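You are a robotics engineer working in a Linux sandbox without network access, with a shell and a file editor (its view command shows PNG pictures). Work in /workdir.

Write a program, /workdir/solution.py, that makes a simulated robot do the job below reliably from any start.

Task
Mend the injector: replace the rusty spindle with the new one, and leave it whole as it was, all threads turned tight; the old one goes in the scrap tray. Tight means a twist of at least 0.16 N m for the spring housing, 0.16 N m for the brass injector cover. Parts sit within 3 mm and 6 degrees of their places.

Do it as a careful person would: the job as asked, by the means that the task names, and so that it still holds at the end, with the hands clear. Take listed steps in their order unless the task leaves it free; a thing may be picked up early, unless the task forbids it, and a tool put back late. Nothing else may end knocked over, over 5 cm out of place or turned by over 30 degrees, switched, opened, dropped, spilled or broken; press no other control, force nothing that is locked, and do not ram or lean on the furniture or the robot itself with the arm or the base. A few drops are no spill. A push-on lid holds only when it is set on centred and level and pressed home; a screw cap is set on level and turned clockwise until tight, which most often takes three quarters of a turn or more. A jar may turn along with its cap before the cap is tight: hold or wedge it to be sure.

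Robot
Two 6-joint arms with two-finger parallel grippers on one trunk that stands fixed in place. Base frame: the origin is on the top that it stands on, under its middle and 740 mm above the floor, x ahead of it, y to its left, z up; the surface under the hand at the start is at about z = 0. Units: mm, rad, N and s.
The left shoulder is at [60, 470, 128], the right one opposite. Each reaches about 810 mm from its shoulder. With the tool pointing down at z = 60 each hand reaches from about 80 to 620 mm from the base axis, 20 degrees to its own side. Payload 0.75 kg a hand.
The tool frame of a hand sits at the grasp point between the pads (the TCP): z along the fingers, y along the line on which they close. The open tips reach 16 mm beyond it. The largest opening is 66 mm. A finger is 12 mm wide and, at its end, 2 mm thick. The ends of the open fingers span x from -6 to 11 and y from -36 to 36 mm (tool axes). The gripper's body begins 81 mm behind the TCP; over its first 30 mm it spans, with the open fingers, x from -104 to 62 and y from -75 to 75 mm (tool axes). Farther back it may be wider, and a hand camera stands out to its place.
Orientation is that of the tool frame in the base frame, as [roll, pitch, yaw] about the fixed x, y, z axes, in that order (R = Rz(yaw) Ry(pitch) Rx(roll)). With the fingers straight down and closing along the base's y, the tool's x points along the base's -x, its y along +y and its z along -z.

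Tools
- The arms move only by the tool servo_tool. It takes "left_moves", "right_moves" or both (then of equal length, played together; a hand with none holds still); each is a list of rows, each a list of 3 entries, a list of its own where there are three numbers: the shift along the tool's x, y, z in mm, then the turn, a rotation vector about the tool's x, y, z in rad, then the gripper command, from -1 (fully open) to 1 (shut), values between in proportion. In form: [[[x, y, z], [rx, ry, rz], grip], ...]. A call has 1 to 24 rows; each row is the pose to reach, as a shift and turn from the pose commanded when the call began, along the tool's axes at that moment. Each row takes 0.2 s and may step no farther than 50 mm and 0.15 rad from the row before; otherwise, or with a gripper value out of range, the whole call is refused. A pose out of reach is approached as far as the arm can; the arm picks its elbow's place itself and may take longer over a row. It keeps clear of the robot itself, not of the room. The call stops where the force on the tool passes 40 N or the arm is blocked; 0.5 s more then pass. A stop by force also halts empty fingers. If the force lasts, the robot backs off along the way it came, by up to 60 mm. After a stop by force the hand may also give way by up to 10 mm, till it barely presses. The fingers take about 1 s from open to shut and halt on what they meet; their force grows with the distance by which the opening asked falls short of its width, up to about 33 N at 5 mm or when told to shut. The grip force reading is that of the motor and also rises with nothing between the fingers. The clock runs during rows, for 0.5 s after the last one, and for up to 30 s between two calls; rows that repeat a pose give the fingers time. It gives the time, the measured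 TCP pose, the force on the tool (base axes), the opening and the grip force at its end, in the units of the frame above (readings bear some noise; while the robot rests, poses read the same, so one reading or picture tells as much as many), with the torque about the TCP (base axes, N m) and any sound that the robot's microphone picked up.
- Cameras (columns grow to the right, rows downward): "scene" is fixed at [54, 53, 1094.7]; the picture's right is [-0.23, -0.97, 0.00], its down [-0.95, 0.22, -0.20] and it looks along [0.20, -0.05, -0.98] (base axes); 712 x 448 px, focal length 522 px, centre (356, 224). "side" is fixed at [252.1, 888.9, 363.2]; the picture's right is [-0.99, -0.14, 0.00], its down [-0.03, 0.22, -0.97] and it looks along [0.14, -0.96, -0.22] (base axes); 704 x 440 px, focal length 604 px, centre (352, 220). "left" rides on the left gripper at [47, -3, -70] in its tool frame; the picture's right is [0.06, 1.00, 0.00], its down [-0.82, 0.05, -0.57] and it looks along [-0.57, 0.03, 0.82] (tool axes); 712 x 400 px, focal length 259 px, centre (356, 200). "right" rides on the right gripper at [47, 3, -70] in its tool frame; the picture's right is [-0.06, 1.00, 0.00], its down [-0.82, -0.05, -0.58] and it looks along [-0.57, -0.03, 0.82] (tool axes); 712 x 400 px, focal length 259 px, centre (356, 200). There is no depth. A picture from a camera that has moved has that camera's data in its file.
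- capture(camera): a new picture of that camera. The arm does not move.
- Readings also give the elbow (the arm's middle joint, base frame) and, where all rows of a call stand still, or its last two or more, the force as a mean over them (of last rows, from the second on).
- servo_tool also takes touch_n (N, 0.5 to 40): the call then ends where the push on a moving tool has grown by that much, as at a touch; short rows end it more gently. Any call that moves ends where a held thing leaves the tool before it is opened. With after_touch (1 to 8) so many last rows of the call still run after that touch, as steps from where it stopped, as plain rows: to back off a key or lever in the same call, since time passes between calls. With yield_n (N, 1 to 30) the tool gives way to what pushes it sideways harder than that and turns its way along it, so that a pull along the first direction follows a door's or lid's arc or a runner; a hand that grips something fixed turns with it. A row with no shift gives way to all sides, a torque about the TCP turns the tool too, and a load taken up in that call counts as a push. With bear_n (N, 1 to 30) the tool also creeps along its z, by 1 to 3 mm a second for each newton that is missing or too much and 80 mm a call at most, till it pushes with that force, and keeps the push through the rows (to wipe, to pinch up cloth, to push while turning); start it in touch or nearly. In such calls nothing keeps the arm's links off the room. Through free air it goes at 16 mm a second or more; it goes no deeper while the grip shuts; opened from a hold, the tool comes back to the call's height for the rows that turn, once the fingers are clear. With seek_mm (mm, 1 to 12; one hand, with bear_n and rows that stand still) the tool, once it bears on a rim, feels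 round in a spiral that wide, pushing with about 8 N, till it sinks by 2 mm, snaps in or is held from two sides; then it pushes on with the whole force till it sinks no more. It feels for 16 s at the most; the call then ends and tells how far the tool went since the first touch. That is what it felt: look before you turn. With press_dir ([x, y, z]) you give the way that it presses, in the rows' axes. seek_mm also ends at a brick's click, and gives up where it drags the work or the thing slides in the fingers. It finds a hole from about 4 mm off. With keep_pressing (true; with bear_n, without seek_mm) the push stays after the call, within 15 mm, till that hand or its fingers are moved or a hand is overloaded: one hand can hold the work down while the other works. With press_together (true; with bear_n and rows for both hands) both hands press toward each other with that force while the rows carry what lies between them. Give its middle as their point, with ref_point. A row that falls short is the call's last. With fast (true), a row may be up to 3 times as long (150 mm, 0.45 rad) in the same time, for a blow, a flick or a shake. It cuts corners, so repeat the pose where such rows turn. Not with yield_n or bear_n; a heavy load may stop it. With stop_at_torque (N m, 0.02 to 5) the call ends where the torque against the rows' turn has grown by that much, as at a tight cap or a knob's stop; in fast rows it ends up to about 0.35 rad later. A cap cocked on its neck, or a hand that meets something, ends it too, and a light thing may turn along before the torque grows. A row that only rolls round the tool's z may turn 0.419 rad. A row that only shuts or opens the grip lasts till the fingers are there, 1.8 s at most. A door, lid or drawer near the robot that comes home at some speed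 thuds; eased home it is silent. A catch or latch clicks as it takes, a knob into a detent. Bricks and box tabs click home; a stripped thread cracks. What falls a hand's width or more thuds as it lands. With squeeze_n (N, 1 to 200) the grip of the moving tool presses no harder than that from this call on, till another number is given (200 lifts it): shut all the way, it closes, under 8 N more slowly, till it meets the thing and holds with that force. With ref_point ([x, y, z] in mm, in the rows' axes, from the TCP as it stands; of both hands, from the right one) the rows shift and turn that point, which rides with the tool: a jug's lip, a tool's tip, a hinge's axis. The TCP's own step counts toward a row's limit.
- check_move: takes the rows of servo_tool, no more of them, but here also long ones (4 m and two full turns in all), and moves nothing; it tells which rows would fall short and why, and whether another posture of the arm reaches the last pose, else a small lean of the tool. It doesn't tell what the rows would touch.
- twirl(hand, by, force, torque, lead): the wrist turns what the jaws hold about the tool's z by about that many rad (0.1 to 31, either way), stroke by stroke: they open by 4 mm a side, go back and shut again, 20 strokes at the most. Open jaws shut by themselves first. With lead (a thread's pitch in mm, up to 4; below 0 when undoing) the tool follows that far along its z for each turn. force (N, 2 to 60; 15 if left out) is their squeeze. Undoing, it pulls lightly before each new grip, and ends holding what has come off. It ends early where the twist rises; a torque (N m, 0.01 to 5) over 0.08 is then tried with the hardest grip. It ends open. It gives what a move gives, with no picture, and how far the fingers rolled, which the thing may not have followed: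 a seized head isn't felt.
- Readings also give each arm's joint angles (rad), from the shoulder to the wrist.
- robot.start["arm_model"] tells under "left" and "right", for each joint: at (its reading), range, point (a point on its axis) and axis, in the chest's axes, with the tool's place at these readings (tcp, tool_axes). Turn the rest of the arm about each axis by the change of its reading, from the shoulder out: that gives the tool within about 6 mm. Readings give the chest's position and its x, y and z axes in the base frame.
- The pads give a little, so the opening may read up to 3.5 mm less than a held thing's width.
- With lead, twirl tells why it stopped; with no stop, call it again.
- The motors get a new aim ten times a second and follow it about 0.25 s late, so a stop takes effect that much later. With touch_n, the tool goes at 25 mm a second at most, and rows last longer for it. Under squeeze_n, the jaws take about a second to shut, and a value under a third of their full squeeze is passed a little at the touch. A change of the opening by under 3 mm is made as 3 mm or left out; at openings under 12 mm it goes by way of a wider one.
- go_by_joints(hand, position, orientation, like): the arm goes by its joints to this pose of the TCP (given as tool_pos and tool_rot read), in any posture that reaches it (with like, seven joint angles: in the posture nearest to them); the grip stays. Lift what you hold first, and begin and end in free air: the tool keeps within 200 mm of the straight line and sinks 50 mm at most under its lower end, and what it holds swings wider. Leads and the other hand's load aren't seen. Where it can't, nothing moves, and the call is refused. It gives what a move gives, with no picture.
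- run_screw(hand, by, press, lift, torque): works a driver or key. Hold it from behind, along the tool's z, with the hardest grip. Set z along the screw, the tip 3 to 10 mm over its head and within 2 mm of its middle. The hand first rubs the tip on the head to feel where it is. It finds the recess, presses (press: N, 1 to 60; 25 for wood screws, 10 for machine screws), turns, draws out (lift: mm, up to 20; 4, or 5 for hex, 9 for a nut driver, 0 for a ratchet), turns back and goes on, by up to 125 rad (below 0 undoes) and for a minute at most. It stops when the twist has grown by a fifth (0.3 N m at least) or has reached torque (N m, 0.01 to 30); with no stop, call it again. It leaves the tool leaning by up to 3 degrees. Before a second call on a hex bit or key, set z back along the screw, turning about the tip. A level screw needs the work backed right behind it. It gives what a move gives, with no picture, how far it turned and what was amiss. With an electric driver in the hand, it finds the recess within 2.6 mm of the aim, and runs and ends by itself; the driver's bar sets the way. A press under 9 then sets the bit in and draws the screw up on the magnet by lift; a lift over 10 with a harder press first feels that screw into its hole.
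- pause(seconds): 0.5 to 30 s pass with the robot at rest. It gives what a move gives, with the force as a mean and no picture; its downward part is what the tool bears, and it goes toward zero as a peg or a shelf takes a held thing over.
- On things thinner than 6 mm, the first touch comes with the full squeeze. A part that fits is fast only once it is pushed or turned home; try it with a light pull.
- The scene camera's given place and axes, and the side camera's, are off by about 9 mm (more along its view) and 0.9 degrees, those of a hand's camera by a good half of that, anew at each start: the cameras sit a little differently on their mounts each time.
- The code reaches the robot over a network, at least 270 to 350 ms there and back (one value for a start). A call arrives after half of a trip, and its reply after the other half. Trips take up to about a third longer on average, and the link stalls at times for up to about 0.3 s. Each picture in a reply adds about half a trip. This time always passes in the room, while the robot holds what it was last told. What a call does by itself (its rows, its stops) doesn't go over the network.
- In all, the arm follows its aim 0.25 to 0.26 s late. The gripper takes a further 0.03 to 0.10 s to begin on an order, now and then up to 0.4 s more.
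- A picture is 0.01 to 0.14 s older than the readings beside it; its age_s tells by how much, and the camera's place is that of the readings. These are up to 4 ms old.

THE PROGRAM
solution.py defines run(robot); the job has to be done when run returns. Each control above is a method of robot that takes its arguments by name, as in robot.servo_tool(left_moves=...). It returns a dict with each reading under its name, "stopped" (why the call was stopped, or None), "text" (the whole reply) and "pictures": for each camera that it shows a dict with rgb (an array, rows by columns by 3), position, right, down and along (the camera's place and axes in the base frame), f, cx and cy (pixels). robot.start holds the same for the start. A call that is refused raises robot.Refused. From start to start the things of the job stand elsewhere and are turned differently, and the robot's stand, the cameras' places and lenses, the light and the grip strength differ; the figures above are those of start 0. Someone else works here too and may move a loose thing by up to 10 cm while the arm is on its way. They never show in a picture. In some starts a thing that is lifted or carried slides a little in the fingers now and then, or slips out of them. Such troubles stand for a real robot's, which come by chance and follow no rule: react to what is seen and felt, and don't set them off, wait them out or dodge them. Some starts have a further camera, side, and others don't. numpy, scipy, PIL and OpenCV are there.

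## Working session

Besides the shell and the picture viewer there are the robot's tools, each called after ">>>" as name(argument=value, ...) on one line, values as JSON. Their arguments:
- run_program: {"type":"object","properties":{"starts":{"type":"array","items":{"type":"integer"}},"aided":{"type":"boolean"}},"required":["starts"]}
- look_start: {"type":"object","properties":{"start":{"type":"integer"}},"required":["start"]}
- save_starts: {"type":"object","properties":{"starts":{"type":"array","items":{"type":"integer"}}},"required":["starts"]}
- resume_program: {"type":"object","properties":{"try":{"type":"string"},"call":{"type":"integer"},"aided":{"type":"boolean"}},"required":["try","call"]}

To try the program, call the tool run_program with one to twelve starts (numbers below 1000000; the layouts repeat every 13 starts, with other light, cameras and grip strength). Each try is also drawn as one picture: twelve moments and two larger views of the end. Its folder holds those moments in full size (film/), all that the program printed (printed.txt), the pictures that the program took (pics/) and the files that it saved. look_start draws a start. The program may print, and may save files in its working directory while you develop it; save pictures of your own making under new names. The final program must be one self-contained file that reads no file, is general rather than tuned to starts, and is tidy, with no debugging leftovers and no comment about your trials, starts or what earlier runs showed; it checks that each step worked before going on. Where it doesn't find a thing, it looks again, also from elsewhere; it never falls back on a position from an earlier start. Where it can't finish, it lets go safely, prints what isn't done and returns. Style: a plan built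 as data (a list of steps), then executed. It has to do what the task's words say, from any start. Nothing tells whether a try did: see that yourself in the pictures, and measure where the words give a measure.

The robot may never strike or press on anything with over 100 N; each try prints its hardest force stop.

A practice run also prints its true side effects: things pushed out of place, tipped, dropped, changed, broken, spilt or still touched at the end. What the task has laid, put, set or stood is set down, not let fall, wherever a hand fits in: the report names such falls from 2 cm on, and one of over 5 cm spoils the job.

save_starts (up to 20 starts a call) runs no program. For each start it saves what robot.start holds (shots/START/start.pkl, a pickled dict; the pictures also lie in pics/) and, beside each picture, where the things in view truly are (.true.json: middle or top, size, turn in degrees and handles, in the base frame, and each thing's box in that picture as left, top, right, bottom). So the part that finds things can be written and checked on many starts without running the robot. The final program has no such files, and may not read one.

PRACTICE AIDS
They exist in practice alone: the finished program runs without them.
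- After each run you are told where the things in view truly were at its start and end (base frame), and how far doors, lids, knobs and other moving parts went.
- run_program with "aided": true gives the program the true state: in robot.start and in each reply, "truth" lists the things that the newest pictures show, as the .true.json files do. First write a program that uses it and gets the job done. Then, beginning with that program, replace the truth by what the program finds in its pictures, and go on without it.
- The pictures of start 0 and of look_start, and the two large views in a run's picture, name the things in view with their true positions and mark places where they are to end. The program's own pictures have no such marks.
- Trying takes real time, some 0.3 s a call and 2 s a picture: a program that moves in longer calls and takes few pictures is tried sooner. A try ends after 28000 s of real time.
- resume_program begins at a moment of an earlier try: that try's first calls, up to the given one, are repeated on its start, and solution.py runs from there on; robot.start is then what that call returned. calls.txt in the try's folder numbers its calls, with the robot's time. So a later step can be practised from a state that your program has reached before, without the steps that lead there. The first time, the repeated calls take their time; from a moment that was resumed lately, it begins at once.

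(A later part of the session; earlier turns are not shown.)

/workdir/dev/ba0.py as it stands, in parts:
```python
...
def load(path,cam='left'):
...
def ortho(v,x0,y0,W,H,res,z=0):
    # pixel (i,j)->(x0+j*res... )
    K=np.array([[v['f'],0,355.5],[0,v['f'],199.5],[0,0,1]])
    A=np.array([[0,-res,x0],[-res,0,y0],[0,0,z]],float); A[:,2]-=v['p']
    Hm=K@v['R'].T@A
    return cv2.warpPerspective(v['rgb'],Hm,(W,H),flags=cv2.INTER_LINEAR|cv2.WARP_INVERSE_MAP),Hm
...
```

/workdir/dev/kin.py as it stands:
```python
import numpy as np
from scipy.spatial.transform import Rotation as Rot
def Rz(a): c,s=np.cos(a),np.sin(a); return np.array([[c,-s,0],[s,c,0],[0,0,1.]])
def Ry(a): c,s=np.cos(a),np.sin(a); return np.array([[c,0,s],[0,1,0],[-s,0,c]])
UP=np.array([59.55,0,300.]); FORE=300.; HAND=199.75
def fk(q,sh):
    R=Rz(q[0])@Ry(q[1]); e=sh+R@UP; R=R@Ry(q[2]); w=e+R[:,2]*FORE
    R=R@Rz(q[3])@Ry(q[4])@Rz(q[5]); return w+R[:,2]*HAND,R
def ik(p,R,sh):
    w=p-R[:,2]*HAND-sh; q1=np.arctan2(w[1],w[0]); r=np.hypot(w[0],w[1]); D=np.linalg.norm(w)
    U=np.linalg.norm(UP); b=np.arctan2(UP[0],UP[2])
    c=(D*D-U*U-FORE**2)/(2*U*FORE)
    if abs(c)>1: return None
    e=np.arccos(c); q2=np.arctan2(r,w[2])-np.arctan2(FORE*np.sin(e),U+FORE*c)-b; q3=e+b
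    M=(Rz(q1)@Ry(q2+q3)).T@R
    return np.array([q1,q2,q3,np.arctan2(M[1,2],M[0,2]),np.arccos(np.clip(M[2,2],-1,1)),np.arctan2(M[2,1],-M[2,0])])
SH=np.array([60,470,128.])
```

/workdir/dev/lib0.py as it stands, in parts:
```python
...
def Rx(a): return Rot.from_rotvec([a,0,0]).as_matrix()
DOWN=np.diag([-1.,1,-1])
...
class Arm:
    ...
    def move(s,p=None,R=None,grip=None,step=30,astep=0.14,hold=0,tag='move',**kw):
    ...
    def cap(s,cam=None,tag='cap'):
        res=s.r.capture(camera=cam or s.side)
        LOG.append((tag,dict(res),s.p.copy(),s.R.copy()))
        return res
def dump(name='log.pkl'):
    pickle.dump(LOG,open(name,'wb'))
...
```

```bash
cd /workdir/dev; cat > an1.py <<'E'
import pickle,sys
from kin import *
np.set_printoptions(suppress=True,linewidth=200,precision=1)
L=pickle.load(open(sys.argv[1],'rb'))
q0=None
for tag,r,p,R in L[:34]:
    qc=ik(p,R,SH); qm=ik(np.array(r['left_tool_pos']),Rot.from_euler('xyz',r['left_tool_rot']).as_matrix(),SH)
    qr=np.array(r['left_joint angles'])[[0,1,3,4,5,6]]*[-1,1,1,-1,1,-1]
    if q0 is None: q0=qc
    print('%5.1f'%((qc-q0)[0]*1e3),' '.join('%6.1f'%v for v in (qm-q0)*1e3),' | ',' '.join('%6.1f'%v for v in(qm-qc)*1e3),' | ',' '.join('%4.1f'%v for v in(qr-qm)*1e3))
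E
python3 an1.py ../runs/008_start0/log.pkl
```

```text
  0.0    1.1   -8.3   -4.0    3.8    6.2    7.0  |     1.1   -8.3   -4.0    3.8    6.2    7.0  |   0.3  0.2  3.1 -0.8 -1.7  0.4
 40.0   33.6   29.1  -30.0   43.4   38.9   31.5  |    -6.4  -10.9   10.0    3.4   -1.1   -8.5  |   1.8 -1.3 -0.9 -1.4  0.5  1.9
 30.0   30.0   29.9  -31.1   39.6   36.0   27.5  |    -0.0   -0.1   -1.1    9.6    6.0   -2.5  |  -0.6 -0.1 -1.7 -1.6  1.5  1.9
 20.0   16.7   30.1  -30.0   32.1   30.9   15.6  |    -3.3   10.1  -10.0   12.1   10.9   -4.4  |   0.7 -0.3  1.1 -1.1  1.5 -0.2
 15.0   14.8   29.0  -21.7   25.6   21.8   15.1  |    -0.2   14.0   -6.7   10.6    6.8    0.1  |   0.6  0.9 -0.1 -1.6  1.6  0.3
 10.0    9.5   28.8  -10.3   18.4    9.4    9.1  |    -0.5   18.8   -0.3    8.4   -0.6   -0.9  |  -1.1  1.0  0.5 -1.4  2.1  1.3
  5.0    3.7   28.5   -9.7   18.2    9.1    3.2  |    -1.3   23.5   -4.7   13.2    4.1   -1.8  |  -0.3 -0.7 -0.2 -1.2  0.3  0.2
  0.0   -2.7   20.8   -3.6   12.4    2.3   -2.5  |    -2.7   20.8   -3.6   12.4    2.3   -2.5  |   1.1  0.0 -1.2 -0.4  0.1  2.9
 -5.0   -8.0   16.6    1.1    6.0   -1.8   -6.1  |    -3.0   21.6   -3.9   11.0    3.2   -1.1  |   1.4  1.2 -1.0 -1.0  1.2  0.5
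-10.0  -10.5   15.3    2.0   -1.8   -3.4   -7.0  |    -0.5   25.3   -8.0    8.2    6.6    3.0  |  -0.1 -1.4  0.2 -0.2  0.9  0.4
-15.0  -18.7    7.7   11.0   -2.5  -14.0  -15.2  |    -3.7   22.7   -4.0   12.5    1.0   -0.2  |  -0.9 -0.8  0.2 -0.5  1.5  1.6
-20.0  -21.6    3.1   13.2   -8.9  -15.4  -16.4  |    -1.6   23.1   -6.8   11.1    4.6    3.6  |  -1.0  0.7 -0.0 -0.1  0.9 -1.2
-25.0  -26.2    1.3   16.2  -13.8  -19.0  -21.2  |    -1.2   26.3   -8.8   11.2    6.0    3.8  |  -0.4  0.5 -0.1 -0.2  0.4  0.6
-30.0  -30.1   -3.8   22.1  -18.7  -22.2  -32.5  |    -0.1   26.2   -7.9   11.3    7.8   -2.5  |   0.5  0.6  1.0 -0.3  0.6  0.9
-35.0  -37.2  -11.0   26.4  -22.5  -29.4  -38.8  |    -2.2   24.0   -8.6   12.5    5.6   -3.8  |   0.6 -1.1  1.8 -0.5 -1.2  2.2
-30.0  -35.4  -14.6   29.0  -22.4  -31.3  -38.0  |    -5.4   15.4   -1.0    7.6   -1.3   -8.0  |   0.8 -0.6  1.1 -0.6 -1.3  1.4
-25.0  -30.2  -15.5   30.0  -21.9  -27.7  -34.8  |    -5.2    9.5    5.0    3.1   -2.7   -9.8  |   0.6  0.4  0.1 -1.1  1.1  1.2
-20.0  -27.9  -16.7   30.6  -10.6  -28.1  -31.9  |    -7.9    3.3   10.6    9.4   -8.1  -11.9  |   0.3  1.5 -0.4  0.6  1.5  0.3
-15.0  -22.4  -16.8   29.3  -10.7  -26.7  -26.4  |    -7.4   -1.8   14.3    4.3  -11.7  -11.4  |  -0.2  1.6 -1.2  0.7  0.1 -0.2
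-10.0  -16.3  -16.6   19.1   -7.3  -12.9  -22.3  |    -6.3   -6.6    9.1    2.7   -2.9  -12.3  |   0.7  1.5 -0.9 -1.7  1.4  2.7
 -5.0  -12.0   -8.5    8.2    1.8   -0.7  -10.3  |    -7.0   -3.5    3.2    6.8    4.3   -5.3  |   1.4  0.3 -1.1 -1.8  0.2  1.7
  0.0   -6.5   -4.9    6.2    2.5   -1.6   -6.0  |    -6.5   -4.9    6.2    2.5   -1.6   -6.0  |   0.9  1.8 -0.1 -0.5  1.0  2.4
  5.0    1.4    1.5    1.3    5.4    2.5    1.3  |    -3.6   -3.5    6.3    0.4   -2.5   -3.7  |  -0.0 -1.7  0.8 -0.4 -1.1  0.1
 10.0    5.8    4.1   -0.5   13.2    5.3    5.0  |    -4.2   -5.9    9.5    3.2   -4.7   -5.0  |  -0.4 -0.2  0.6 -1.2 -0.9  0.4
 15.0   12.0    9.3   -6.4   15.4    9.4   11.4  |    -3.0   -5.7    8.6    0.4   -5.6   -3.6  |   0.4 -0.4 -0.4  0.6  2.0 -1.0
 20.0   14.8   15.9  -13.2   24.1   17.9   12.9  |    -5.2   -4.1    6.8    4.1   -2.1   -7.1  |  -0.4 -0.1 -0.7 -0.1  0.5  1.5
 25.0   20.5   18.5  -18.5   25.6   21.8   18.8  |    -4.5   -6.5    6.5    0.6   -3.2   -6.2  |   0.9 -0.7  1.6 -1.6 -1.4  2.6
 30.0   23.1   25.3  -23.0   34.3   27.9   20.0  |    -6.9   -4.7    7.0    4.3   -2.1  -10.0  |  -0.7 -0.4  1.1 -1.3 -0.4  2.4
 30.0   23.3   26.1  -24.5   34.3   28.6   20.2  |    -6.7   -3.9    5.5    4.3   -1.4   -9.8  |   1.1  0.8  0.6 -1.3 -1.2  2.1
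 30.0   23.9   25.4  -24.5   33.6   27.1   20.8  |    -6.1   -4.6    5.5    3.6   -2.9   -9.2  |   0.5  1.4  0.6 -0.6  0.3  1.6
 30.0   24.3   26.9  -27.9   33.6   29.0   21.2  |    -5.7   -3.1    2.1    3.6   -1.0   -8.8  |   0.1  0.9 -0.9 -0.6  0.4  1.2
 30.0   25.1   27.9  -29.4   33.6   29.5   22.0  |    -4.9   -2.1    0.6    3.6   -0.5   -8.0  |  -0.7 -0.1 -1.5  1.4  0.9  0.4
 30.0   24.4   30.1  -32.2   35.1   31.5   21.5  |    -5.6    0.1   -2.2    5.1    1.5   -8.5  |  -0.0 -0.2  1.3 -0.1 -1.1  0.9
 40.0   31.8   29.9  -32.3   45.3   35.6   28.7  |    -8.2  -10.1    7.7    5.3   -4.4  -11.3  |   1.6 -0.1 -0.6 -1.3  0.9  0.7
```

```bash
cd /workdir/dev; cat > e5.py <<'E'
def run(robot):
    L=Arm(robot,'left')
    T={t['name']:t for t in robot.start['truth']}
    c=np.array(T['brass injector cover']['centre'])
    import builtins; global print
    print=lambda *a,**k:None
    def view(dx,dy,z,yaw=0,pitch=0,roll=0):
        L.move([c[0]+dx,c[1]+dy,z],Rz(yaw)@Rx(roll)@Ry(pitch)@DOWN,hold=2); L.cap()
    view(-20,100,300)
    view(0,0,300)
    view(-60,0,240,0,0.2)
    view(-20,-100,260,-0.3)
    view(0,-200,260,-0.5,0.1,-0.2)
    view(0,-100,220,-1.2)
    view(0,0,200,-2.4)
    view(0,0,200,-1.6)
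    view(0,0,200,-0.8)
    view(0,0,200,0)
    view(0,0,200,0.8)
    view(0,0,200,1.6)
    view(0,-70,200,1.2)
    view(-80,0,200,0)
    view(0,0,220,0,0.5)
    view(-40,0,220,0,-0.4)
    view(0,0,220,0,0,0.4)
    view(0,0,220,0,0,-0.5)
    view(0,80,220,-1.2,0.3)
    view(-20,140,220,-0.5)
    view(-20,140,120,-0.5)
    view(-20,140,50,-0.5)
    for g in (0,1,-1):
        L.move(grip=g); L.cap()
    view(-20,140,220,-0.5)
    dump()
E
cat lib0.py kin.py e5.py > ../solution.py
```

```text
(no output)
```

>>> run_program(starts=[0,12,6,13], aided=true)

```text
start 0: the program ran to its end; ended at 70 s after 52 calls; force stops 0; side effects: none; picture: runs/009_start0/film.png
truly, at the start (base frame, mm): new spindle middle [286.0, 129.0, 38.0], turned 158.0 degrees; brass injector cover middle [340.0, 200.0, 114.0], turned -90.0 degrees; scrap tray top [430.0, -20.0, 4.0], turned -90.0 degrees; leaflet middle [664.0, 179.0, 133.0], turned -107.0 degrees
truly, at the end (base frame, mm): new spindle middle [286.0, 129.0, 38.0], turned 158.0 degrees; brass injector cover middle [340.0, 200.0, 114.0], turned -90.0 degrees; scrap tray top [430.0, -20.0, 4.0], turned -90.0 degrees; steel wear strip middle [163.0, 680.0, 6.0], turned -102.0 degrees; spindle block middle [310.0, 0.0, 15.0], turned -90.0 degrees; leaflet middle [664.0, 179.0, 133.0], turned -107.0 degrees

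start 12: the program ran to its end; ended at 69 s after 52 calls; force stops 0; side effects: none; picture: runs/009_start12/film.png
truly, at the start (base frame, mm): new spindle middle [146.0, 56.0, 10.0], turned -104.0 degrees; brass injector cover middle [340.0, 200.0, 114.0], turned -90.0 degrees; scrap tray top [430.0, -20.0, 4.0], turned -90.0 degrees; spindle block middle [244.0, 43.0, 15.0], turned -102.0 degrees; leaflet middle [633.0, 289.0, 133.0], turned -74.0 degrees
truly, at the end (base frame, mm): new spindle middle [146.0, 56.0, 10.0], turned -104.0 degrees; brass injector cover middle [340.0, 200.0, 114.0], turned -90.0 degrees; scrap tray top [430.0, -20.0, 4.0], turned -90.0 degrees; leaflet middle [633.0, 289.0, 133.0], turned -74.0 degrees; steel wear strip middle [163.0, 680.0, 6.0], turned -102.0 degrees; spindle block middle [244.0, 43.0, 15.0], turned -102.0 degrees

start 6: the program ran to its end; ended at 72 s after 52 calls; force stops 0; side effects: none; picture: runs/009_start6/film.png
truly, at the start (base frame, mm): new spindle middle [96.0, -139.0, 10.0], turned 114.0 degrees; brass injector cover middle [240.0, 200.0, 114.0], turned -90.0 degrees; scrap tray top [315.0, 52.0, 4.0], turned 72.0 degrees; leaflet middle [552.0, 183.0, 133.0], turned -85.0 degrees
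truly, at the end (base frame, mm): new spindle middle [96.0, -139.0, 10.0], turned 114.0 degrees; brass injector cover middle [240.0, 200.0, 114.0], turned -90.0 degrees; scrap tray top [315.0, 52.0, 4.0], turned 72.0 degrees; scrap tray middle [315.0, 52.0, 14.0], turned 72.0 degrees; leaflet middle [552.0, 183.0, 133.0], turned -85.0 degrees; spindle block middle [136.0, 2.0, 15.0], turned -72.0 degrees; steel wear strip middle [63.0, 680.0, 6.0], turned -102.0 degrees

start 13: the program ran to its end; ended at 77 s after 52 calls; force stops 0; side effects: none; picture: runs/009_start13/film.png
truly, at the start (base frame, mm): new spindle middle [286.0, 129.0, 38.0], turned 158.0 degrees; brass injector cover middle [340.0, 200.0, 114.0], turned -90.0 degrees; scrap tray top [430.0, -20.0, 4.0], turned -90.0 degrees
truly, at the end (base frame, mm): new spindle middle [286.0, 129.0, 38.0], turned 158.0 degrees; brass injector cover middle [340.0, 200.0, 114.0], turned -90.0 degrees; scrap tray top [430.0, -20.0, 4.0], turned -90.0 degrees; steel wear strip middle [163.0, 680.0, 6.0], turned -102.0 degrees; spindle block middle [310.0, 0.0, 15.0], turned -90.0 degrees; leaflet middle [664.0, 179.0, 133.0], turned -107.0 degrees
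```

```bash
cd /workdir/dev; cat > ba1.py <<'E'
import pickle,sys,numpy as np,cv2
from ba0 import load,ortho
from kin import *
from scipy.optimize import least_squares
np.set_printoptions(suppress=True,linewidth=200)
C0=np.array([355.5,199.5])
def skewrows(r):
    G=np.zeros((len(r),3,6)); G[:,:,3:]=np.eye(3)
    G[:,0,1]=r[:,2];G[:,0,2]=-r[:,1];G[:,1,0]=-r[:,2];G[:,1,2]=r[:,0];G[:,2,0]=r[:,1];G[:,2,1]=-r[:,0]
    return G
def match(V,anchor):
    sift=cv2.SIFT_create(contrastThreshold=0.015); F=[]
    for v in V:
        o,Hm=ortho(v,anchor[0]+200,anchor[1]+350,760,500,1.0)
        g=cv2.cvtColor(o,cv2.COLOR_RGB2GRAY)
        m=cv2.erode((g>35).astype(np.uint8),np.ones((9,9)))
        k,d=sift.detectAndCompute(g,m)
        pt=np.array([a.pt for a in k]); uv=cv2.perspectiveTransform(pt[None],Hm)[0]
        F.append((pt,uv,d))
    obs=[]; bf=cv2.BFMatcher()
    for i in range(len(V)):
        for j in range(i):
            ms=[a for a,b in bf.knnMatch(F[i][2],F[j][2],k=2) if a.distance<0.75*b.distance]
            if len(ms)<15: continue
            a=np.array([m.queryIdx for m in ms]);b=np.array([m.trainIdx for m in ms])
            ok=np.linalg.norm(F[i][0][a]-F[j][0][b],axis=1)<70
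            a=a[ok];b=b[ok]
            if len(a)<15: continue
            Hh,inl=cv2.findHomography(F[i][1][a],F[j][1][b],cv2.RANSAC,1.5)
            inl=inl.ravel()>0
            if inl.sum()<15: continue
            obs.append((i,j,F[i][1][a[inl]],F[j][1][b[inl]]))
    return obs
def solve(V,obs):
    n=len(V); R=[v['R'].copy() for v in V]; p=[v['p'].copy() for v in V]; f=V[0]['f']
    for it in range(30):
        H=np.zeros((6*n,6*n)); g=np.zeros(6*n); rs=[]
        sc=max(0.4,20*0.7**it)
        for i,j,a,b in obs:
            d=np.c_[(a-C0)/f,np.ones(len(a))]@R[i].T
            X=p[i]+d*(-p[i][2]/d[:,2])[:,None]
            c=(X-p[j])@R[j]; r=c[:,:2]/c[:,2:]*f+C0-b
            P=np.zeros((len(a),2,3)); P[:,0,0]=P[:,1,1]=f/c[:,2]; P[:,:,2]=-f*c[:,:2]/c[:,2:]**2
            P=P@R[j].T
            Pi=np.eye(3)-(d/d[:,2:])[:,:,None]*np.array([0,0,1.])
            J=np.concatenate([P@Pi@skewrows(X-p[i]),-P@skewrows(X-p[j])],2)
            w=1/(1+(r**2).sum(1)/sc**2)/0.3**2; rs.append(np.linalg.norm(r,axis=1))
            ix=np.r_[6*i:6*i+6,6*j:6*j+6]
            H[np.ix_(ix,ix)]+=np.einsum('n,nab,nac->bc',w,J,J); g[ix]+=np.einsum('n,nab,na->b',w,J,r)
        pw=np.tile([1/.2**2]*3+[1/20.**2]*3,n)
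        e=np.concatenate([np.r_[Rot.from_matrix(R[i]@V[i]['R'].T).as_rotvec(),p[i]-V[i]['p']] for i in range(n)])
        dx=-np.linalg.solve(H+np.diag(pw),g+pw*e).reshape(n,6)
        for i in range(n): R[i]=Rot.from_rotvec(dx[i,:3]).as_matrix()@R[i]; p[i]=p[i]+dx[i,3:]
    print('pairs',len(obs),'median',np.median(np.concatenate(rs)))
    for i,v in enumerate(V): v['Rt']=R[i]; v['pt']=p[i]; v['n']=sum(len(o[2]) for o in obs if i in o[:2])
if __name__=='__main__':
  for s,a in((0,[340,200]),(12,[340,200]),(6,[240,200]),(13,[340,200])):
    V=load(f'../runs/009_start{s}/log.pkl')
    solve(V,match(V,a)); pickle.dump(V,open(f'V9_{s}.pkl','wb'))
E
time python3 ba1.py
cat > fitk.py <<'E'
from ba1 import *
def jtorque(q):
    # gravity lever arms of distal masses for each joint (arbitrary units ~ m)
    R=Rz(q[0])@Ry(q[1]); e=R@UP; R2=R@Ry(q[2]); w=e+R2[:,2]*FORE; R3=R2@Rz(q[3]); R4=R3@Ry(q[4]); R5=R4@Rz(q[5])
    ax=[np.array([0,0,1.]),R[:,1],R[:,1],R2[:,2],R3[:,1],R4[:,2]]; org=[0*e,0*e,e,e,w,w]
    ms=[(1,0.8,e*0.75),(2,0.32,e+R2[:,2]*105),(3,0.41,e+R2[:,2]*250),(5,0.9,w+R5@[-12,0,80])]
    return np.array([sum(m*9.81e-3*np.cross(c-org[j],[0,0,-1.])@ax[j] for k,m,c in ms if k>=j) for j in range(6)])
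def fit(V,use,verbose=True):
    V=[v for v in V if v['n']>40]
    Q=[];M=[]
    for v in V:
        p=np.array(v['r']['left_tool_pos']); R=Rot.from_euler('xyz',v['r']['left_tool_rot']).as_matrix()
        M.append((R.T@v['R'],R.T@(v['p']-p)))
    Rm=Rot.from_matrix([m[0] for m in M]).mean().as_matrix(); tm=np.mean([m[1] for m in M],0)
    for v in V:
        R=v['R']@Rm.T; Q.append(ik(v['p']-R@tm,R,SH))
    T=np.array([jtorque(q) for q in Q])
    if verbose: print('mount',tm.round(2),np.std([m[1] for m in M],0).round(2),Rm.round(4).tolist())
    def res(x,raw=False):
        off,comp,back,mr,mt,g=x[:6],x[6:12],x[12:18],x[18:21],x[21:24],x[24:30]
        out=[]
        for v,q,t in zip(V,Q,T):
            p,R=fk(q+off+comp*t+back*np.tanh(t/0.05),SH)
            pc=p+R@(tm+mt); Rc=R@Rot.from_rotvec(mr).as_matrix()@Rm
            G=Rot.from_rotvec([g[4],g[5],0]).as_matrix()
            pc=G@(pc-SH)+SH; Rc=G@Rc
            out.append(np.r_[Rot.from_matrix(v['Rt']@Rc.T).as_rotvec()*200,v['pt']*(1+g[3])+[g[0],g[1],g[2]]-pc])
        out=np.array(out)
        if raw: return out
        sg=np.r_[[.05]*6,[.03 if 'c' in use else 1e-6]*6,[.02 if 'b' in use else 1e-6]*6,[.01]*3,[5]*3,30,30,3 if 'z' in use else 1e-3,.05,[.02 if 't' in use else 1e-6]*2]
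        return np.r_[out.ravel()/0.3,x/sg]
    s=least_squares(res,np.zeros(30),x_scale='jac'); r=res(s.x,True); x=s.x
    print(use,'rms',r.std(0).round(2),'off',(x[:6]*1e3).round(0),'comp',(x[6:12]*1e3).round(1),'back',(x[12:18]*1e3).round(1),'mount',np.degrees(x[18:21]).round(2),x[21:24].round(1),'g',x[24:].round(3))
    return x,r,Q,T,V,Rm,tm
if __name__=='__main__':
  for s in (0,12,6,13):
    V=pickle.load(open(f'V9_{s}.pkl','rb'))
    for u in ('','c','cb','cbzt'): x,r,Q,T,VV,Rm,tm=fit(V,u,u=='' and s==0)
    if s==0:
        for v,a,t in zip(VV,r,T): print(v['n'],a.round(1),t.round(2))
E
python3 fitk.py
```

```text
pairs 307 median 0.34981993567289615
pairs 318 median 0.34895773840736866
pairs 311 median 0.2581133087536835
pairs 316 median 0.34882255331654466
mount [ 47.7   -2.78 -70.04] [0.25 0.33 0.19] [[0.0596, -0.8161, -0.5748], [0.9982, 0.0482, 0.035], [-0.0008, -0.5759, 0.8175]]
 rms [0.19 0.1  0.18 0.19 0.22 0.3 ] off [ -0.   8.  -7.  42. -10.   8.] comp [-0.  0.  0. -0. -0. -0.] back [ 0.  0. -0.  0. -0. -0.] mount [0.41 0.18 0.06] [ 2.5 -4.4  5.2] g [ 8.696  4.513  0.    -0.018  0.    -0.   ]
c rms [0.17 0.11 0.18 0.18 0.23 0.29] off [  0.   8. -10.  42. -10.   8.] comp [  0.    0.1   1.1  -1.7  -2.3 -13.9] back [ 0.  0. -0.  0.  0. -0.] mount [0.41 0.19 0.06] [ 2.5 -4.4  5.1] g [ 8.735  4.579  0.    -0.018  0.    -0.   ]
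cb rms [0.16 0.1  0.17 0.18 0.23 0.29] off [  0.   7.  -9.  42. -11.   8.] comp [ 0.   0.1  1.2 -4.  -9.3  5.2] back [ 0.   1.1 -1.5  0.5  1.  -1.7] mount [0.4  0.19 0.06] [ 2.5 -4.4  5.1] g [ 8.814  4.585  0.    -0.018  0.    -0.   ]
cbzt rms [0.08 0.07 0.06 0.11 0.11 0.15] off [  1.   8.  -1.  38. -11.   9.] comp [ 0.  -0.1 -0.7  0.3  0.2 -0.8] back [ 0.   1.3 -0.1  0.1 -0.1  0. ] mount [0.43 0.23 0.07] [ 2.4 -4.4  5. ] g [ 7.524  4.312  0.25  -0.018  0.001 -0.006]
3814 [ 0.   0.1  0.1  0.1 -0.   0.1] [ 0.    4.31  3.96 -0.06  0.09  0.  ]
4329 [ 0.1  0.1  0.1 -0.1  0.1 -0.1] [ 0.    6.07  3.9  -0.07  0.07  0.  ]
5501 [ 0.  -0.  -0.  -0.1 -0.1 -0.1] [ 0.    5.73  3.94  0.02 -0.04  0.  ]
2883 [-0.1  0.   0.1  0.   0.1 -0.2] [ 0.    7.44  3.96 -0.07  0.08  0.  ]
1699 [ 0.   0.   0.1  0.  -0.2  0. ] [ 0.    8.99  3.54  0.03  0.09 -0.01]
2442 [-0.1  0.   0.   0.2 -0.1  0.1] [ 0.    6.95  4.06 -0.05  0.08  0.01]
3359 [-0.2  0.   0.   0.2 -0.   0.3] [ 0.    5.08  3.96  0.04 -0.01 -0.  ]
2645 [-0.  -0.   0.   0.  -0.   0.1] [0.   5.15 4.04 0.01 0.07 0.01]
2655 [ 0.1 -0.  -0.  -0.3 -0.2  0.2] [ 0.    5.18  4.06 -0.07  0.1   0.01]
3210 [-0.1 -0.  -0.1  0.1  0.2 -0.2] [ 0.    5.12  4.03 -0.14  0.06  0.01]
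3782 [ 0.   0.   0.   0.  -0.   0.1] [ 0.    5.03  3.95 -0.17 -0.02  0.  ]
3809 [-0.   0.  -0.  -0.1  0.   0.1] [ 0.    4.95  3.88 -0.13 -0.09 -0.01]
3648 [-0.1  0.1  0.   0.2  0.2  0. ] [ 0.    6.07  3.91 -0.15 -0.07 -0.01]
3940 [-0.1  0.1 -0.   0.1  0.  -0.1] [ 0.    4.1   3.99 -0.16  0.03  0.01]
5159 [ 0.   0.1 -0.1  0.  -0.1 -0.1] [ 0.    6.24  3.81  0.09 -0.17  0.01]
1905 [ 0.  -0.2  0.1 -0.1 -0.1 -0.4] [ 0.    3.82  4.08 -0.39  0.09  0.01]
3059 [-0.1 -0.1 -0.  -0.2  0.2 -0.1] [ 0.    6.08  3.81 -0.3  -0.17  0.05]
2298 [-0.  -0.1 -0.  -0.1  0.  -0.2] [ 0.    3.95  4.26  0.15  0.27 -0.04]
4746 [-0.1  0.1  0.1 -0.1  0.   0.1] [ 0.    4.76  3.91 -0.11 -0.08  0.01]
4352 [ 0.2 -0.   0.1  0.  -0.   0.2] [ 0.    2.84  4.1  -0.06  0.12  0.01]
3400 [ 0.   0.  -0.  -0.1 -0.1  0.1] [ 0.    2.94  3.94 -0.05  0.14  0.01]
2414 [-0.1  0.  -0.1 -0.   0.   0.1] [ 0.    3.28  3.49 -0.04  0.14  0.01]
2086 [-0.1  0.1 -0.1  0.   0.1  0.1] [ 0.    3.3   3.47 -0.05  0.13  0.01]
2148 [-0.1  0.  -0.1 -0.   0.1 -0.1] [ 0.    3.3   3.47 -0.05  0.14  0.01]
2126 [-0.   0.1 -0.   0.1  0.  -0.2] [ 0.    3.3   3.47 -0.05  0.14  0.01]
4783 [ 0.1 -0.  -0.   0.1 -0.   0. ] [ 0.    2.83  4.1  -0.06  0.11  0.01]
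 rms [0.28 0.22 0.08 0.2  0.15 0.44] off [ 21.   2.  -6. -22. -14.  20.] comp [-0. -0.  0.  0. -0. -0.] back [ 0.  0. -0.  0. -0. -0.] mount [-0.13  0.28 -0.02] [  5.2   6.2 -11.4] g [-8.638 -4.056  0.     0.039 -0.    -0.   ]
c rms [0.17 0.17 0.08 0.16 0.14 0.37] off [ 23.   7. -21. -22. -15.  22.] comp [  0.   -0.5   3.4   0.9  -3.3 -13.9] back [-0.  0. -0.  0. -0. -0.] mount [-0.13  0.29 -0.02] [  5.1   6.2 -11.4] g [-7.339 -3.838  0.     0.038 -0.     0.   ]
cb rms [0.18 0.17 0.08 0.15 0.14 0.37] off [ 23.   6. -18. -22. -15.  22.] comp [-0.  -0.5  3.4  0.6 -1.6 -0.8] back [-0.   1.  -2.9  0.1 -0.2 -1.2] mount [-0.13  0.29 -0.02] [  5.1   6.2 -11.4] g [-7.334 -3.839  0.     0.038 -0.     0.   ]
cbzt rms [0.17 0.17 0.07 0.14 0.14 0.37] off [ 23.   6. -19. -22. -15.  22.] comp [ 0.  -0.5  3.5 -0.5 -2.4 -0.3] back [ 0.   1.  -3.   0.1 -0.2 -1. ] mount [-0.13  0.29 -0.02] [  5.1   6.2 -11.6] g [-7.226 -3.738  0.438  0.038 -0.     0.   ]
 rms [0.11 0.11 0.08 0.15 0.13 0.14] off [ 13.   0.   0. -23.   3.  21.] comp [-0.  0.  0. -0. -0. -0.] back [-0.  0.  0. -0.  0.  0.] mount [-0.23  0.26  0.05] [-1.9  0.1 -1.1] g [ 1.446 -0.178  0.     0.004 -0.    -0.   ]
c rms [0.1  0.12 0.08 0.14 0.12 0.13] off [ 13.   0.  -3. -23.   3.  21.] comp [ 0.  -0.   0.7 -1.5 -0.5 -1.7] back [-0.  0. -0.  0.  0. -0.] mount [-0.24  0.26  0.05] [-2.   0.1 -1.1] g [ 1.599 -0.13   0.     0.003 -0.    -0.   ]
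cb rms [0.1  0.12 0.08 0.15 0.12 0.13] off [ 13.   0.  -2. -23.   3.  21.] comp [ 0.  -0.   0.8 -2.7 -1.8 -0.4] back [-0.   0.1 -0.4  0.2  0.2 -0.1] mount [-0.23  0.26  0.05] [-2.   0.1 -1.1] g [ 1.6   -0.137  0.     0.003 -0.    -0.   ]
cbzt rms [0.05 0.07 0.05 0.13 0.12 0.14] off [ 13.   2.   0. -24.   3.  22.] comp [ 0.   0.   0.3  1.5  1.2 -0.5] back [-0.   0.4  0.  -0.2 -0.1  0.2] mount [-0.24  0.28  0.05] [-2.   0.1 -1.1] g [ 1.225  0.001  0.033  0.004 -0.003 -0.003]
 rms [0.21 0.13 0.21 0.22 0.24 0.28] off [13.  7. -7. 43. -9.  3.] comp [-0.  0.  0. -0. -0. -0.] back [-0.  0. -0.  0. -0. -0.] mount [ 0.24 -0.33 -0.05] [-4.3  5.2 11.7] g [23.329 18.496  0.    -0.037  0.    -0.   ]
c rms [0.19 0.16 0.21 0.19 0.25 0.25] off [ 13.   7. -15.  43. -10.   3.] comp [ -0.    0.1   2.1  -1.   -2.4 -16.9] back [-0.  0. -0.  0.  0. -0.] mount [ 0.24 -0.31 -0.05] [-4.3  5.1 11.7] g [23.532 18.664  0.    -0.038  0.    -0.   ]
cb rms [0.17 0.16 0.2  0.19 0.24 0.25] off [ 13.   6. -13.  43. -10.   3.] comp [ -0.    0.1   2.2  -2.5 -10.4   5.2] back [ 0.   1.  -2.1  0.3  1.1 -2.1] mount [ 0.24 -0.32 -0.05] [-4.4  5.1 11.7] g [23.585 18.668  0.    -0.038  0.    -0.   ]
cbzt rms [0.04 0.09 0.04 0.14 0.12 0.17] off [ 14.   8.  -5.  38. -10.   4.] comp [-0.  -0.1  0.4  0.9 -1.  -0.9] back [-0.   1.2 -0.8 -0.1  0.1 -0.1] mount [ 0.27 -0.27 -0.04] [-4.4  5.1 11.4] g [22.347 18.396  0.454 -0.038  0.002 -0.006]
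real	0m32.992s
user	0m51.168s
sys	0m1.100s
```

```bash
cd /workdir/dev; cat > fitk2.py <<'E'
from fitk import *
import os
Rm=Rot.from_matrix([[0.0596, -0.8161, -0.5748], [0.9982, 0.0482, 0.035], [-0.0008, -0.5759, 0.8175]]).as_matrix(); tm=np.array([47.7,-2.8,-70.0])
def prep(V):
    for v in V:
        R=v['R']@Rm.T; v['q']=ik(v['p']-R@tm,R,SH); v['T']=jtorque(v['q'])
def cam(v,x):
    p,R=fk(v['q']+x[:6]+x[6:12]*v['T'],SH)
    G=Rot.from_rotvec([x[18],x[19],0]).as_matrix()
    p=G@(p-SH)+SH+[0,0,x[20]]; R=G@R
    return p+R@(tm+x[15:18]),R@Rot.from_rotvec(x[12:15]).as_matrix()@Rm,p,R
def fit2(V,obs,use):
    I=np.concatenate([[o[0]]*len(o[2]) for o in obs]);J=np.concatenate([[o[1]]*len(o[2]) for o in obs])
    A=np.concatenate([o[2] for o in obs]);B=np.concatenate([o[3] for o in obs])
    k=np.random.RandomState(0).permutation(len(I))[:6000]; I,J,A,B=I[k],J[k],A[k],B[k]
    e=1e-7
    sg=np.r_[1e-4,[.05]*4,.02,[.003 if 'c' in use else e]*6,[.01]*3,[8]*3,[.01 if 't' in use else e]*2,3 if 'z' in use else e,[3 if 'k' in use else e]*3]
    def res(y):
        x=y*sg
        C=[cam(v,x) for v in V]; p=np.array([c[0] for c in C]); R=np.array([c[1] for c in C]); f=259.3+x[21]; c0=C0+x[22:24]
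        d=np.einsum('nab,nb->na',R[I],np.c_[(A-c0)/f,np.ones(len(A))])
        X=p[I]-d*(p[I][:,2]/d[:,2])[:,None]
        c=np.einsum('nab,na->nb',R[J],X-p[J])
        return np.r_[((c[:,:2]/c[:,2:]*f+c0-B)/2).ravel(),y]
    y=np.zeros(24)
    for fs in (3,0.3): y=least_squares(res,y,loss='soft_l1',f_scale=fs).x
    x=y*sg; r=res(y)[:-24].reshape(-1,2)*2
    print('%5s med %.3f'%(use,np.median(np.linalg.norm(r,axis=1))),'off',(x[:6]*1e3).round(0),'comp',(x[7:11]*1e3).round(1),'mount',np.degrees(x[12:15]).round(2),x[15:18].round(1),'tilt',(x[18:20]*1e3).round(1),x[20:].round(2))
    return x
if __name__=='__main__':
  for s,a in((0,[340,200]),(12,[340,200]),(6,[240,200]),(13,[340,200])):
    V=pickle.load(open(f'V9_{s}.pkl','rb')); prep(V)
    if not os.path.exists(f'O9_{s}.pkl'): pickle.dump(match(V,a),open(f'O9_{s}.pkl','wb'))
    obs=pickle.load(open(f'O9_{s}.pkl','rb'))
    for u in ('','c','czk','ctzk','tz','t'): x=fit2(V,obs,u)
    for v in V: v['pc'],v['Rc'],v['ptool'],v['Rtool']=cam(v,x)
    pickle.dump(V,open(f'V9_{s}.pkl','wb'))
E
time python3 fitk2.py
```

```text
      med 0.444 off [ -0.   6.  -5.  39. -10.  10.] comp [ 0. -0. -0. -0.] mount [0.38 0.19 0.09] [ 2.6 -4.6  5.3] tilt [ 0. -0.] [0. 0. 0. 0.]
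    c med 0.441 off [ -0.   7.  -4.  39. -10.  10.] comp [-0.1 -0.3 -0.9 -1.1] mount [0.38 0.2  0.09] [ 2.6 -4.6  5. ] tilt [ 0. -0.] [0. 0. 0. 0.]
  czk med 0.437 off [  0.   7.  -5.  39. -10.  10.] comp [-0.1 -0.2 -2.2 -2.4] mount [0.39 0.26 0.09] [ 2.5 -4.5  4.9] tilt [ 0. -0.] [-0.33 -0.21  0.08 -0.33]
 ctzk med 0.412 off [ -0.   4.  -1.  38. -10.  10.] comp [ 0.  -0.8 -1.3 -0.7] mount [0.41 0.24 0.09] [ 2.4 -4.5  5. ] tilt [ 3.1 -2.2] [-0.63 -0.11 -0.08 -0.08]
   tz med 0.421 off [ -0.   6.  -5.  38. -10.  10.] comp [-0. -0. -0. -0.] mount [0.39 0.2  0.09] [ 2.5 -4.5  5.3] tilt [ 1.9 -3.1] [-0.17  0.    0.    0.  ]
    t med 0.421 off [  0.   6.  -5.  38. -10.  10.] comp [-0. -0.  0.  0.] mount [0.39 0.2  0.09] [ 2.5 -4.5  5.3] tilt [ 2.  -2.7] [0. 0. 0. 0.]Traceback (most recent call last):
  File "/workdir/dev/fitk2.py", line 32, in <module>
    V=pickle.load(open(f'V9_{s}.pkl','rb')); prep(V)
                                             ~~~~^^^
  File "/workdir/dev/fitk2.py", line 6, in prep
    R=v['R']@Rm.T; v['q']=ik(v['p']-R@tm,R,SH); v['T']=jtorque(v['q'])
                                                       ~~~~~~~^^^^^^^^
  File "/workdir/dev/fitk.py", line 4, in jtorque
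    R=Rz(q[0])@Ry(q[1]); e=R@UP; R2=R@Ry(q[2]); w=e+R2[:,2]*FORE; R3=R2@Rz(q[3]); R4=R3@Ry(q[4]); R5=R4@Rz(q[5])
         ~^^^
TypeError: 'NoneType' object is not subscriptable

real	0m12.348s
user	0m21.841s
sys	0m0.398s
```

```bash
cd /workdir/dev; sed -i 's/    if abs(c)>1: return None/    c=np.clip(c,-1,1)/' kin.py; sed -i "s/for u in ('','c','czk','ctzk','tz','t')/for u in ('','ctzk','t')/" fitk2.py; python3 fitk2.py
```

```text
      med 0.444 off [ -0.   6.  -5.  39. -10.  10.] comp [ 0. -0. -0. -0.] mount [0.38 0.19 0.09] [ 2.6 -4.6  5.3] tilt [ 0. -0.] [0. 0. 0. 0.]
 ctzk med 0.412 off [ -0.   4.  -1.  38. -10.  10.] comp [ 0.  -0.8 -1.3 -0.7] mount [0.41 0.24 0.09] [ 2.4 -4.5  5. ] tilt [ 3.1 -2.2] [-0.63 -0.11 -0.08 -0.08]
    t med 0.421 off [  0.   6.  -5.  38. -10.  10.] comp [-0. -0.  0.  0.] mount [0.39 0.2  0.09] [ 2.5 -4.5  5.3] tilt [ 2.  -2.7] [0. 0. 0. 0.]
      med 0.472 off [ -0.   5.  -8. -23. -14.  20.] comp [-0.  0.  0. -0.] mount [-0.18  0.34  0.08] [  4.9   6.1 -11.7] tilt [ 0. -0.] [0. 0. 0. 0.]
 ctzk med 0.521 off [ -0. -11. -11. -23. -14.  20.] comp [ 1.1  2.4  2.3 -1.4] mount [-0.2   0.28  0.08] [  5.1   6.  -11.9] tilt [3.8 2.6] [-1.29  0.36  0.1   0.11]
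    t med 0.476 off [  0.  -1.  -6. -23. -14.  20.] comp [0. 0. 0. 0.] mount [-0.16  0.31  0.08] [  5.1   6.2 -11.6] tilt [4.4 1.6] [0. 0. 0. 0.]
      med 0.368 off [  0.  -1.   1. -24.   4.  21.] comp [ 0.  0. -0.  0.] mount [-0.24  0.22  0.09] [-1.6  0.2 -1.1] tilt [-0. -0.] [0. 0. 0. 0.]
 ctzk med 0.350 off [ -0.   3.  -0. -24.   3.  21.] comp [0.1 0.3 0.2 1.1] mount [-0.27  0.25  0.09] [-1.7  0.1 -0.9] tilt [-2.2 -2.6] [ 0.37  0.03  0.04 -0.14]
    t med 0.357 off [  0.   5.   0. -24.   3.  21.] comp [ 0.  0. -0.  0.] mount [-0.26  0.24  0.09] [-1.8  0.1 -1.2] tilt [-2.8 -3.5] [0. 0. 0. 0.]
      med 0.463 off [-0.  4. -3. 39. -9.  3.] comp [0. 0. 0. 0.] mount [ 0.26 -0.28  0.03] [-4.4  5.2 11.6] tilt [ 0. -0.] [0. 0. 0. 0.]
 ctzk med 0.412 off [ -0.   6.  -4.  38. -10.   4.] comp [-0.   0.2  0.5  0.7] mount [ 0.26 -0.27  0.04] [-4.4  5.2 11.8] tilt [ 2.9 -4.2] [ 0.17  0.04  0.   -0.07]
    t med 0.416 off [ -0.   5.  -3.  38. -10.   4.] comp [-0.  0. -0.  0.] mount [ 0.26 -0.28  0.04] [-4.5  5.2 11.6] tilt [ 3.3 -3.8] [0. 0. 0. 0.]
```

```bash
cd /workdir/dev; cat > ov.py <<'E'
from fitk2 import *
V=pickle.load(open('V9_6.pkl','rb'))
def orth(v,c,z,half=90,res=0.3):
    w=dict(v,R=v['Rc'],p=v['pc']); n=int(2*half/res)
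    o,_=ortho(w,c[0]+half,c[1]+half,n,n,res,z)
    for k in range(-8,9):
        a=int(round((half+k*10)/res)); cv2.line(o,(a,0),(a,6 if k else 600),(0,255,0),1); cv2.line(o,(0,a),(6 if k else 600,a),(0,255,0),1)
    return o
c=[240,200]
# fit the axis by eye afterwards
rows=[np.hstack([orth(V[i],c,z) for i in (13,18,12)]) for z in (10,60)]
cv2.imwrite('../m0.png',np.vstack(rows)[:,:,::-1])
E
python3 ov.py
```

```text
(no output)
```

View /workdir/m0.png

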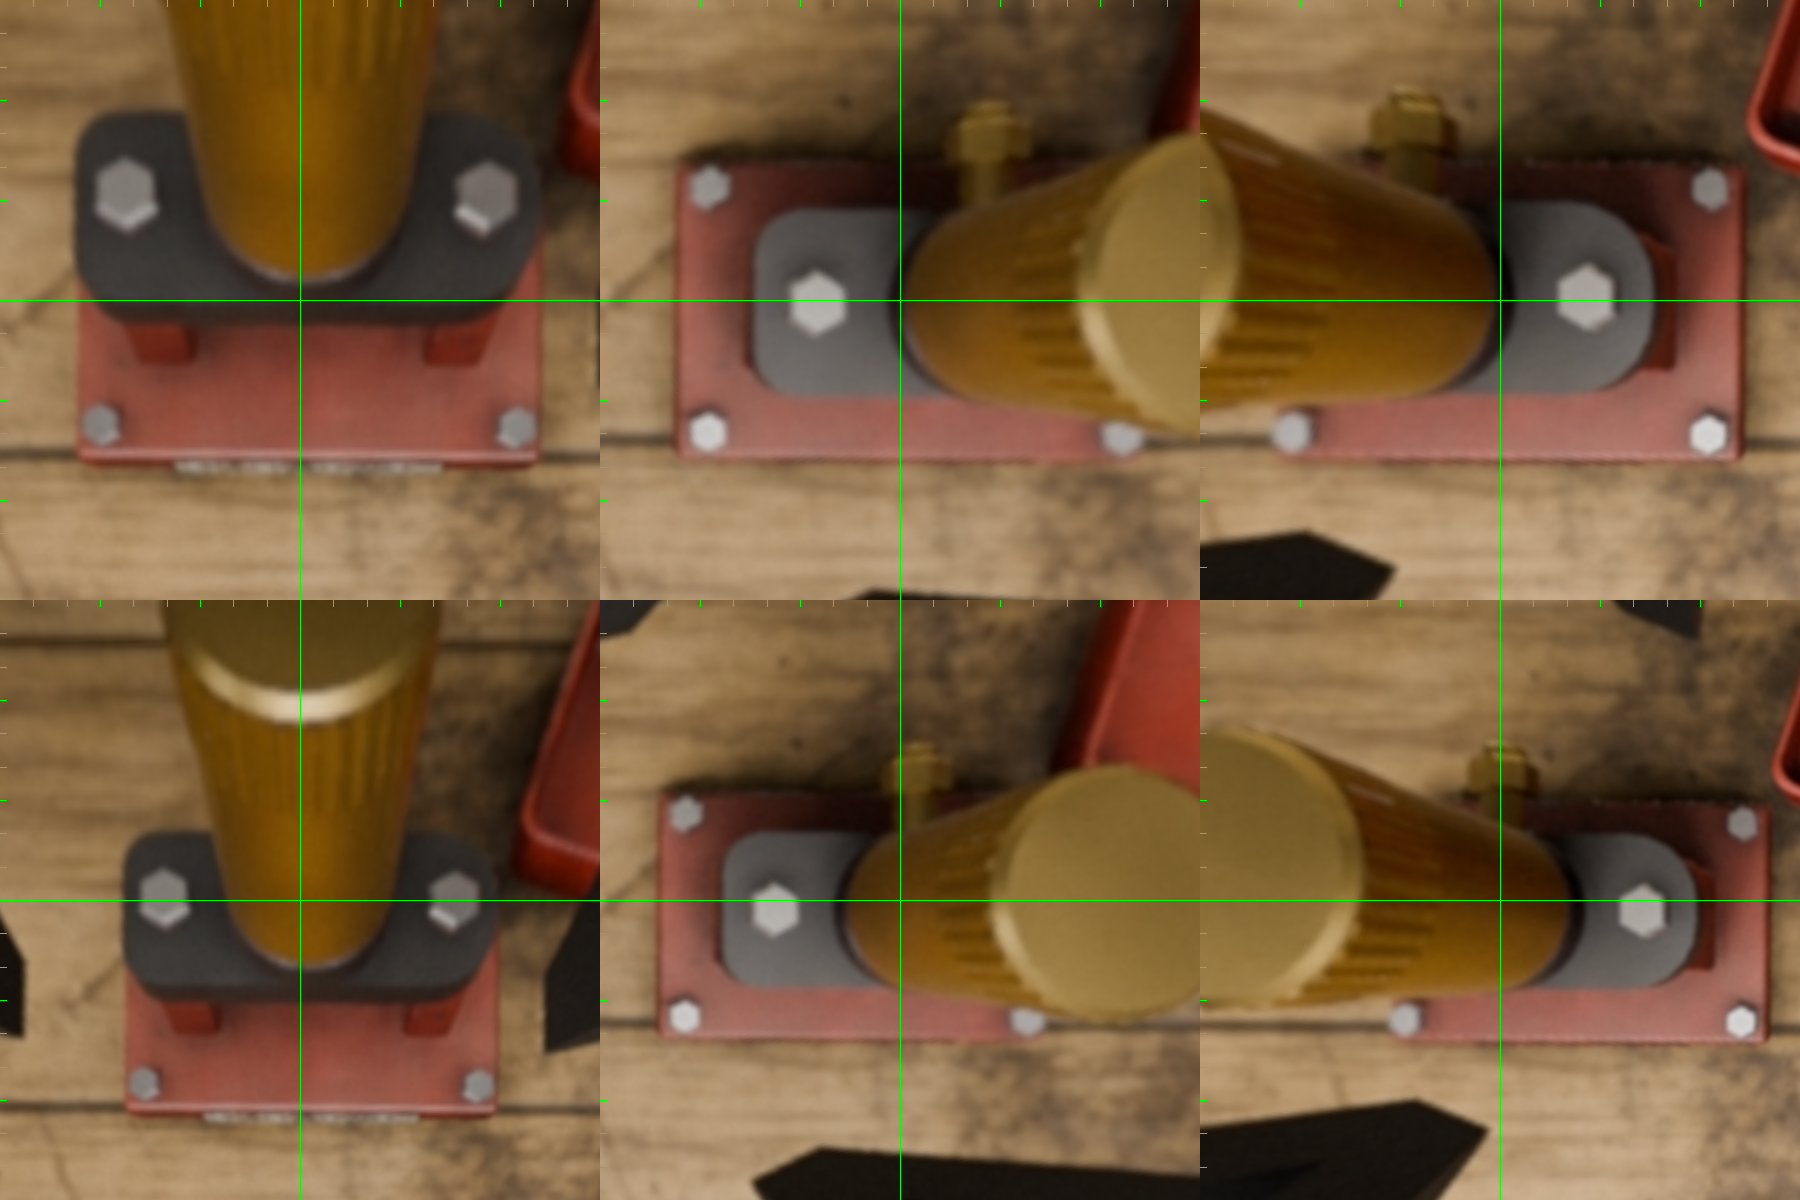

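```bash
cd /workdir/dev; cat > an2.py <<'E'
import pickle,sys
from fitk import *
for s in (0,12,6,13):
    L=pickle.load(open(f'../runs/009_start{s}/log.pkl','rb'))
    D=[];prev=None
    for tag,r,p,R in L:
        if 'left_tool_pos' not in r: continue
        qc=ik(p,R,SH); qm=ik(np.array(r['left_tool_pos']),Rot.from_euler('xyz',r['left_tool_rot']).as_matrix(),SH)
        if prev is not None and qc[2]>0.5:
            pp,Rp=prev; qp=ik(p+(pp-p)*0.15,R@Rot.from_rotvec(Rot.from_matrix(R.T@Rp).as_rotvec()*0.15).as_matrix(),SH)
            D.append((qc-qp,qc-qm,jtorque(qm)))
        prev=(p,R)
    d,l,t=map(np.array,zip(*D))
    print('start',s)
    for j in range(6):
        out='  J%d'%(j+1)
        for sg in (1,-1):
            k=d[:,j]*sg>0.008
            if k.sum()<2: continue
            y=l[k,j]*1e3
            if j in(1,2):
                c=np.polyfit(t[k,j],y,1); out+='  dir%+d n=%d lag=%.1f+%.1f*T (T~%.1f, mean %.1f) sd %.1f'%(sg,k.sum(),c[1],c[0],t[k,j].mean(),y.mean(),np.std(y-np.polyval(c,t[k,j])))
            else: out+='  dir%+d n=%d lag=%.1f sd %.1f'%(sg,k.sum(),y.mean(),y.std())
        print(out)
E
python3 an2.py
```

```text
start 0
  J1  dir+1 n=5 lag=-7.2 sd 13.3  dir-1 n=6 lag=18.5 sd 23.0
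  J2  dir+1 n=7 lag=306.4+-32.9*T (T~5.5, mean 127.1) sd 59.6  dir-1 n=7 lag=186.5+-17.4*T (T~4.6, mean 105.7) sd 52.8
  J3  dir+1 n=10 lag=-114.7+-0.3*T (T~4.0, mean -115.9) sd 52.6  dir-1 n=6 lag=-1761.7+418.2*T (T~3.9, mean -124.6) sd 76.4
  J4  dir+1 n=4 lag=-67.7 sd 39.0  dir-1 n=4 lag=-71.3 sd 39.1
  J5  dir+1 n=7 lag=12.7 sd 30.7  dir-1 n=8 lag=-17.2 sd 39.0
  J6  dir+1 n=8 lag=89.6 sd 33.9  dir-1 n=8 lag=80.2 sd 35.3
start 12
  J1  dir+1 n=5 lag=-8.4 sd 14.1  dir-1 n=6 lag=17.0 sd 26.4
  J2  dir+1 n=7 lag=309.4+-33.0*T (T~5.4, mean 130.5) sd 62.6  dir-1 n=7 lag=193.5+-18.8*T (T~4.6, mean 106.5) sd 54.0
  J3  dir+1 n=10 lag=-110.5+-1.7*T (T~4.0, mean -117.1) sd 52.9  dir-1 n=6 lag=-1853.2+441.1*T (T~3.9, mean -126.4) sd 81.2
  J4  dir+1 n=4 lag=-61.9 sd 39.4  dir-1 n=4 lag=-66.5 sd 38.3
  J5  dir+1 n=7 lag=12.4 sd 33.5  dir-1 n=8 lag=-18.5 sd 38.5
  J6  dir+1 n=8 lag=87.4 sd 33.8  dir-1 n=8 lag=77.8 sd 34.7
start 6
  J1  dir+1 n=5 lag=1.0 sd 5.6  dir-1 n=7 lag=2.5 sd 5.0
  J2  dir+1 n=8 lag=9.2+-1.2*T (T~5.2, mean 3.1) sd 4.4  dir-1 n=6 lag=-17.8+-2.3*T (T~4.1, mean -27.2) sd 2.8
  J3  dir+1 n=9 lag=10.9+-0.3*T (T~3.9, mean 9.8) sd 3.1  dir-1 n=7 lag=116.0+-31.5*T (T~3.9, mean -6.8) sd 6.8
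  J4  dir+1 n=4 lag=-1.1 sd 7.6  dir-1 n=6 lag=-6.9 sd 8.9
  J5  dir+1 n=7 lag=1.0 sd 4.6  dir-1 n=8 lag=-11.3 sd 4.3
  J6  dir+1 n=10 lag=6.4 sd 7.2  dir-1 n=8 lag=0.1 sd 7.0
start 13
  J1  dir+1 n=5 lag=-5.3 sd 13.1  dir-1 n=6 lag=17.1 sd 26.7
  J2  dir+1 n=7 lag=315.0+-34.8*T (T~5.5, mean 125.1) sd 60.3  dir-1 n=7 lag=189.7+-18.6*T (T~4.7, mean 103.3) sd 52.4
  J3  dir+1 n=10 lag=-105.5+-2.4*T (T~4.0, mean -115.0) sd 50.7  dir-1 n=6 lag=-1700.8+403.8*T (T~3.9, mean -119.9) sd 78.1
  J4  dir+1 n=4 lag=-61.4 sd 38.8  dir-1 n=4 lag=-68.7 sd 38.5
  J5  dir+1 n=7 lag=9.8 sd 30.9  dir-1 n=8 lag=-19.3 sd 39.9
  J6  dir+1 n=8 lag=87.5 sd 35.6  dir-1 n=8 lag=80.5 sd 39.4
```

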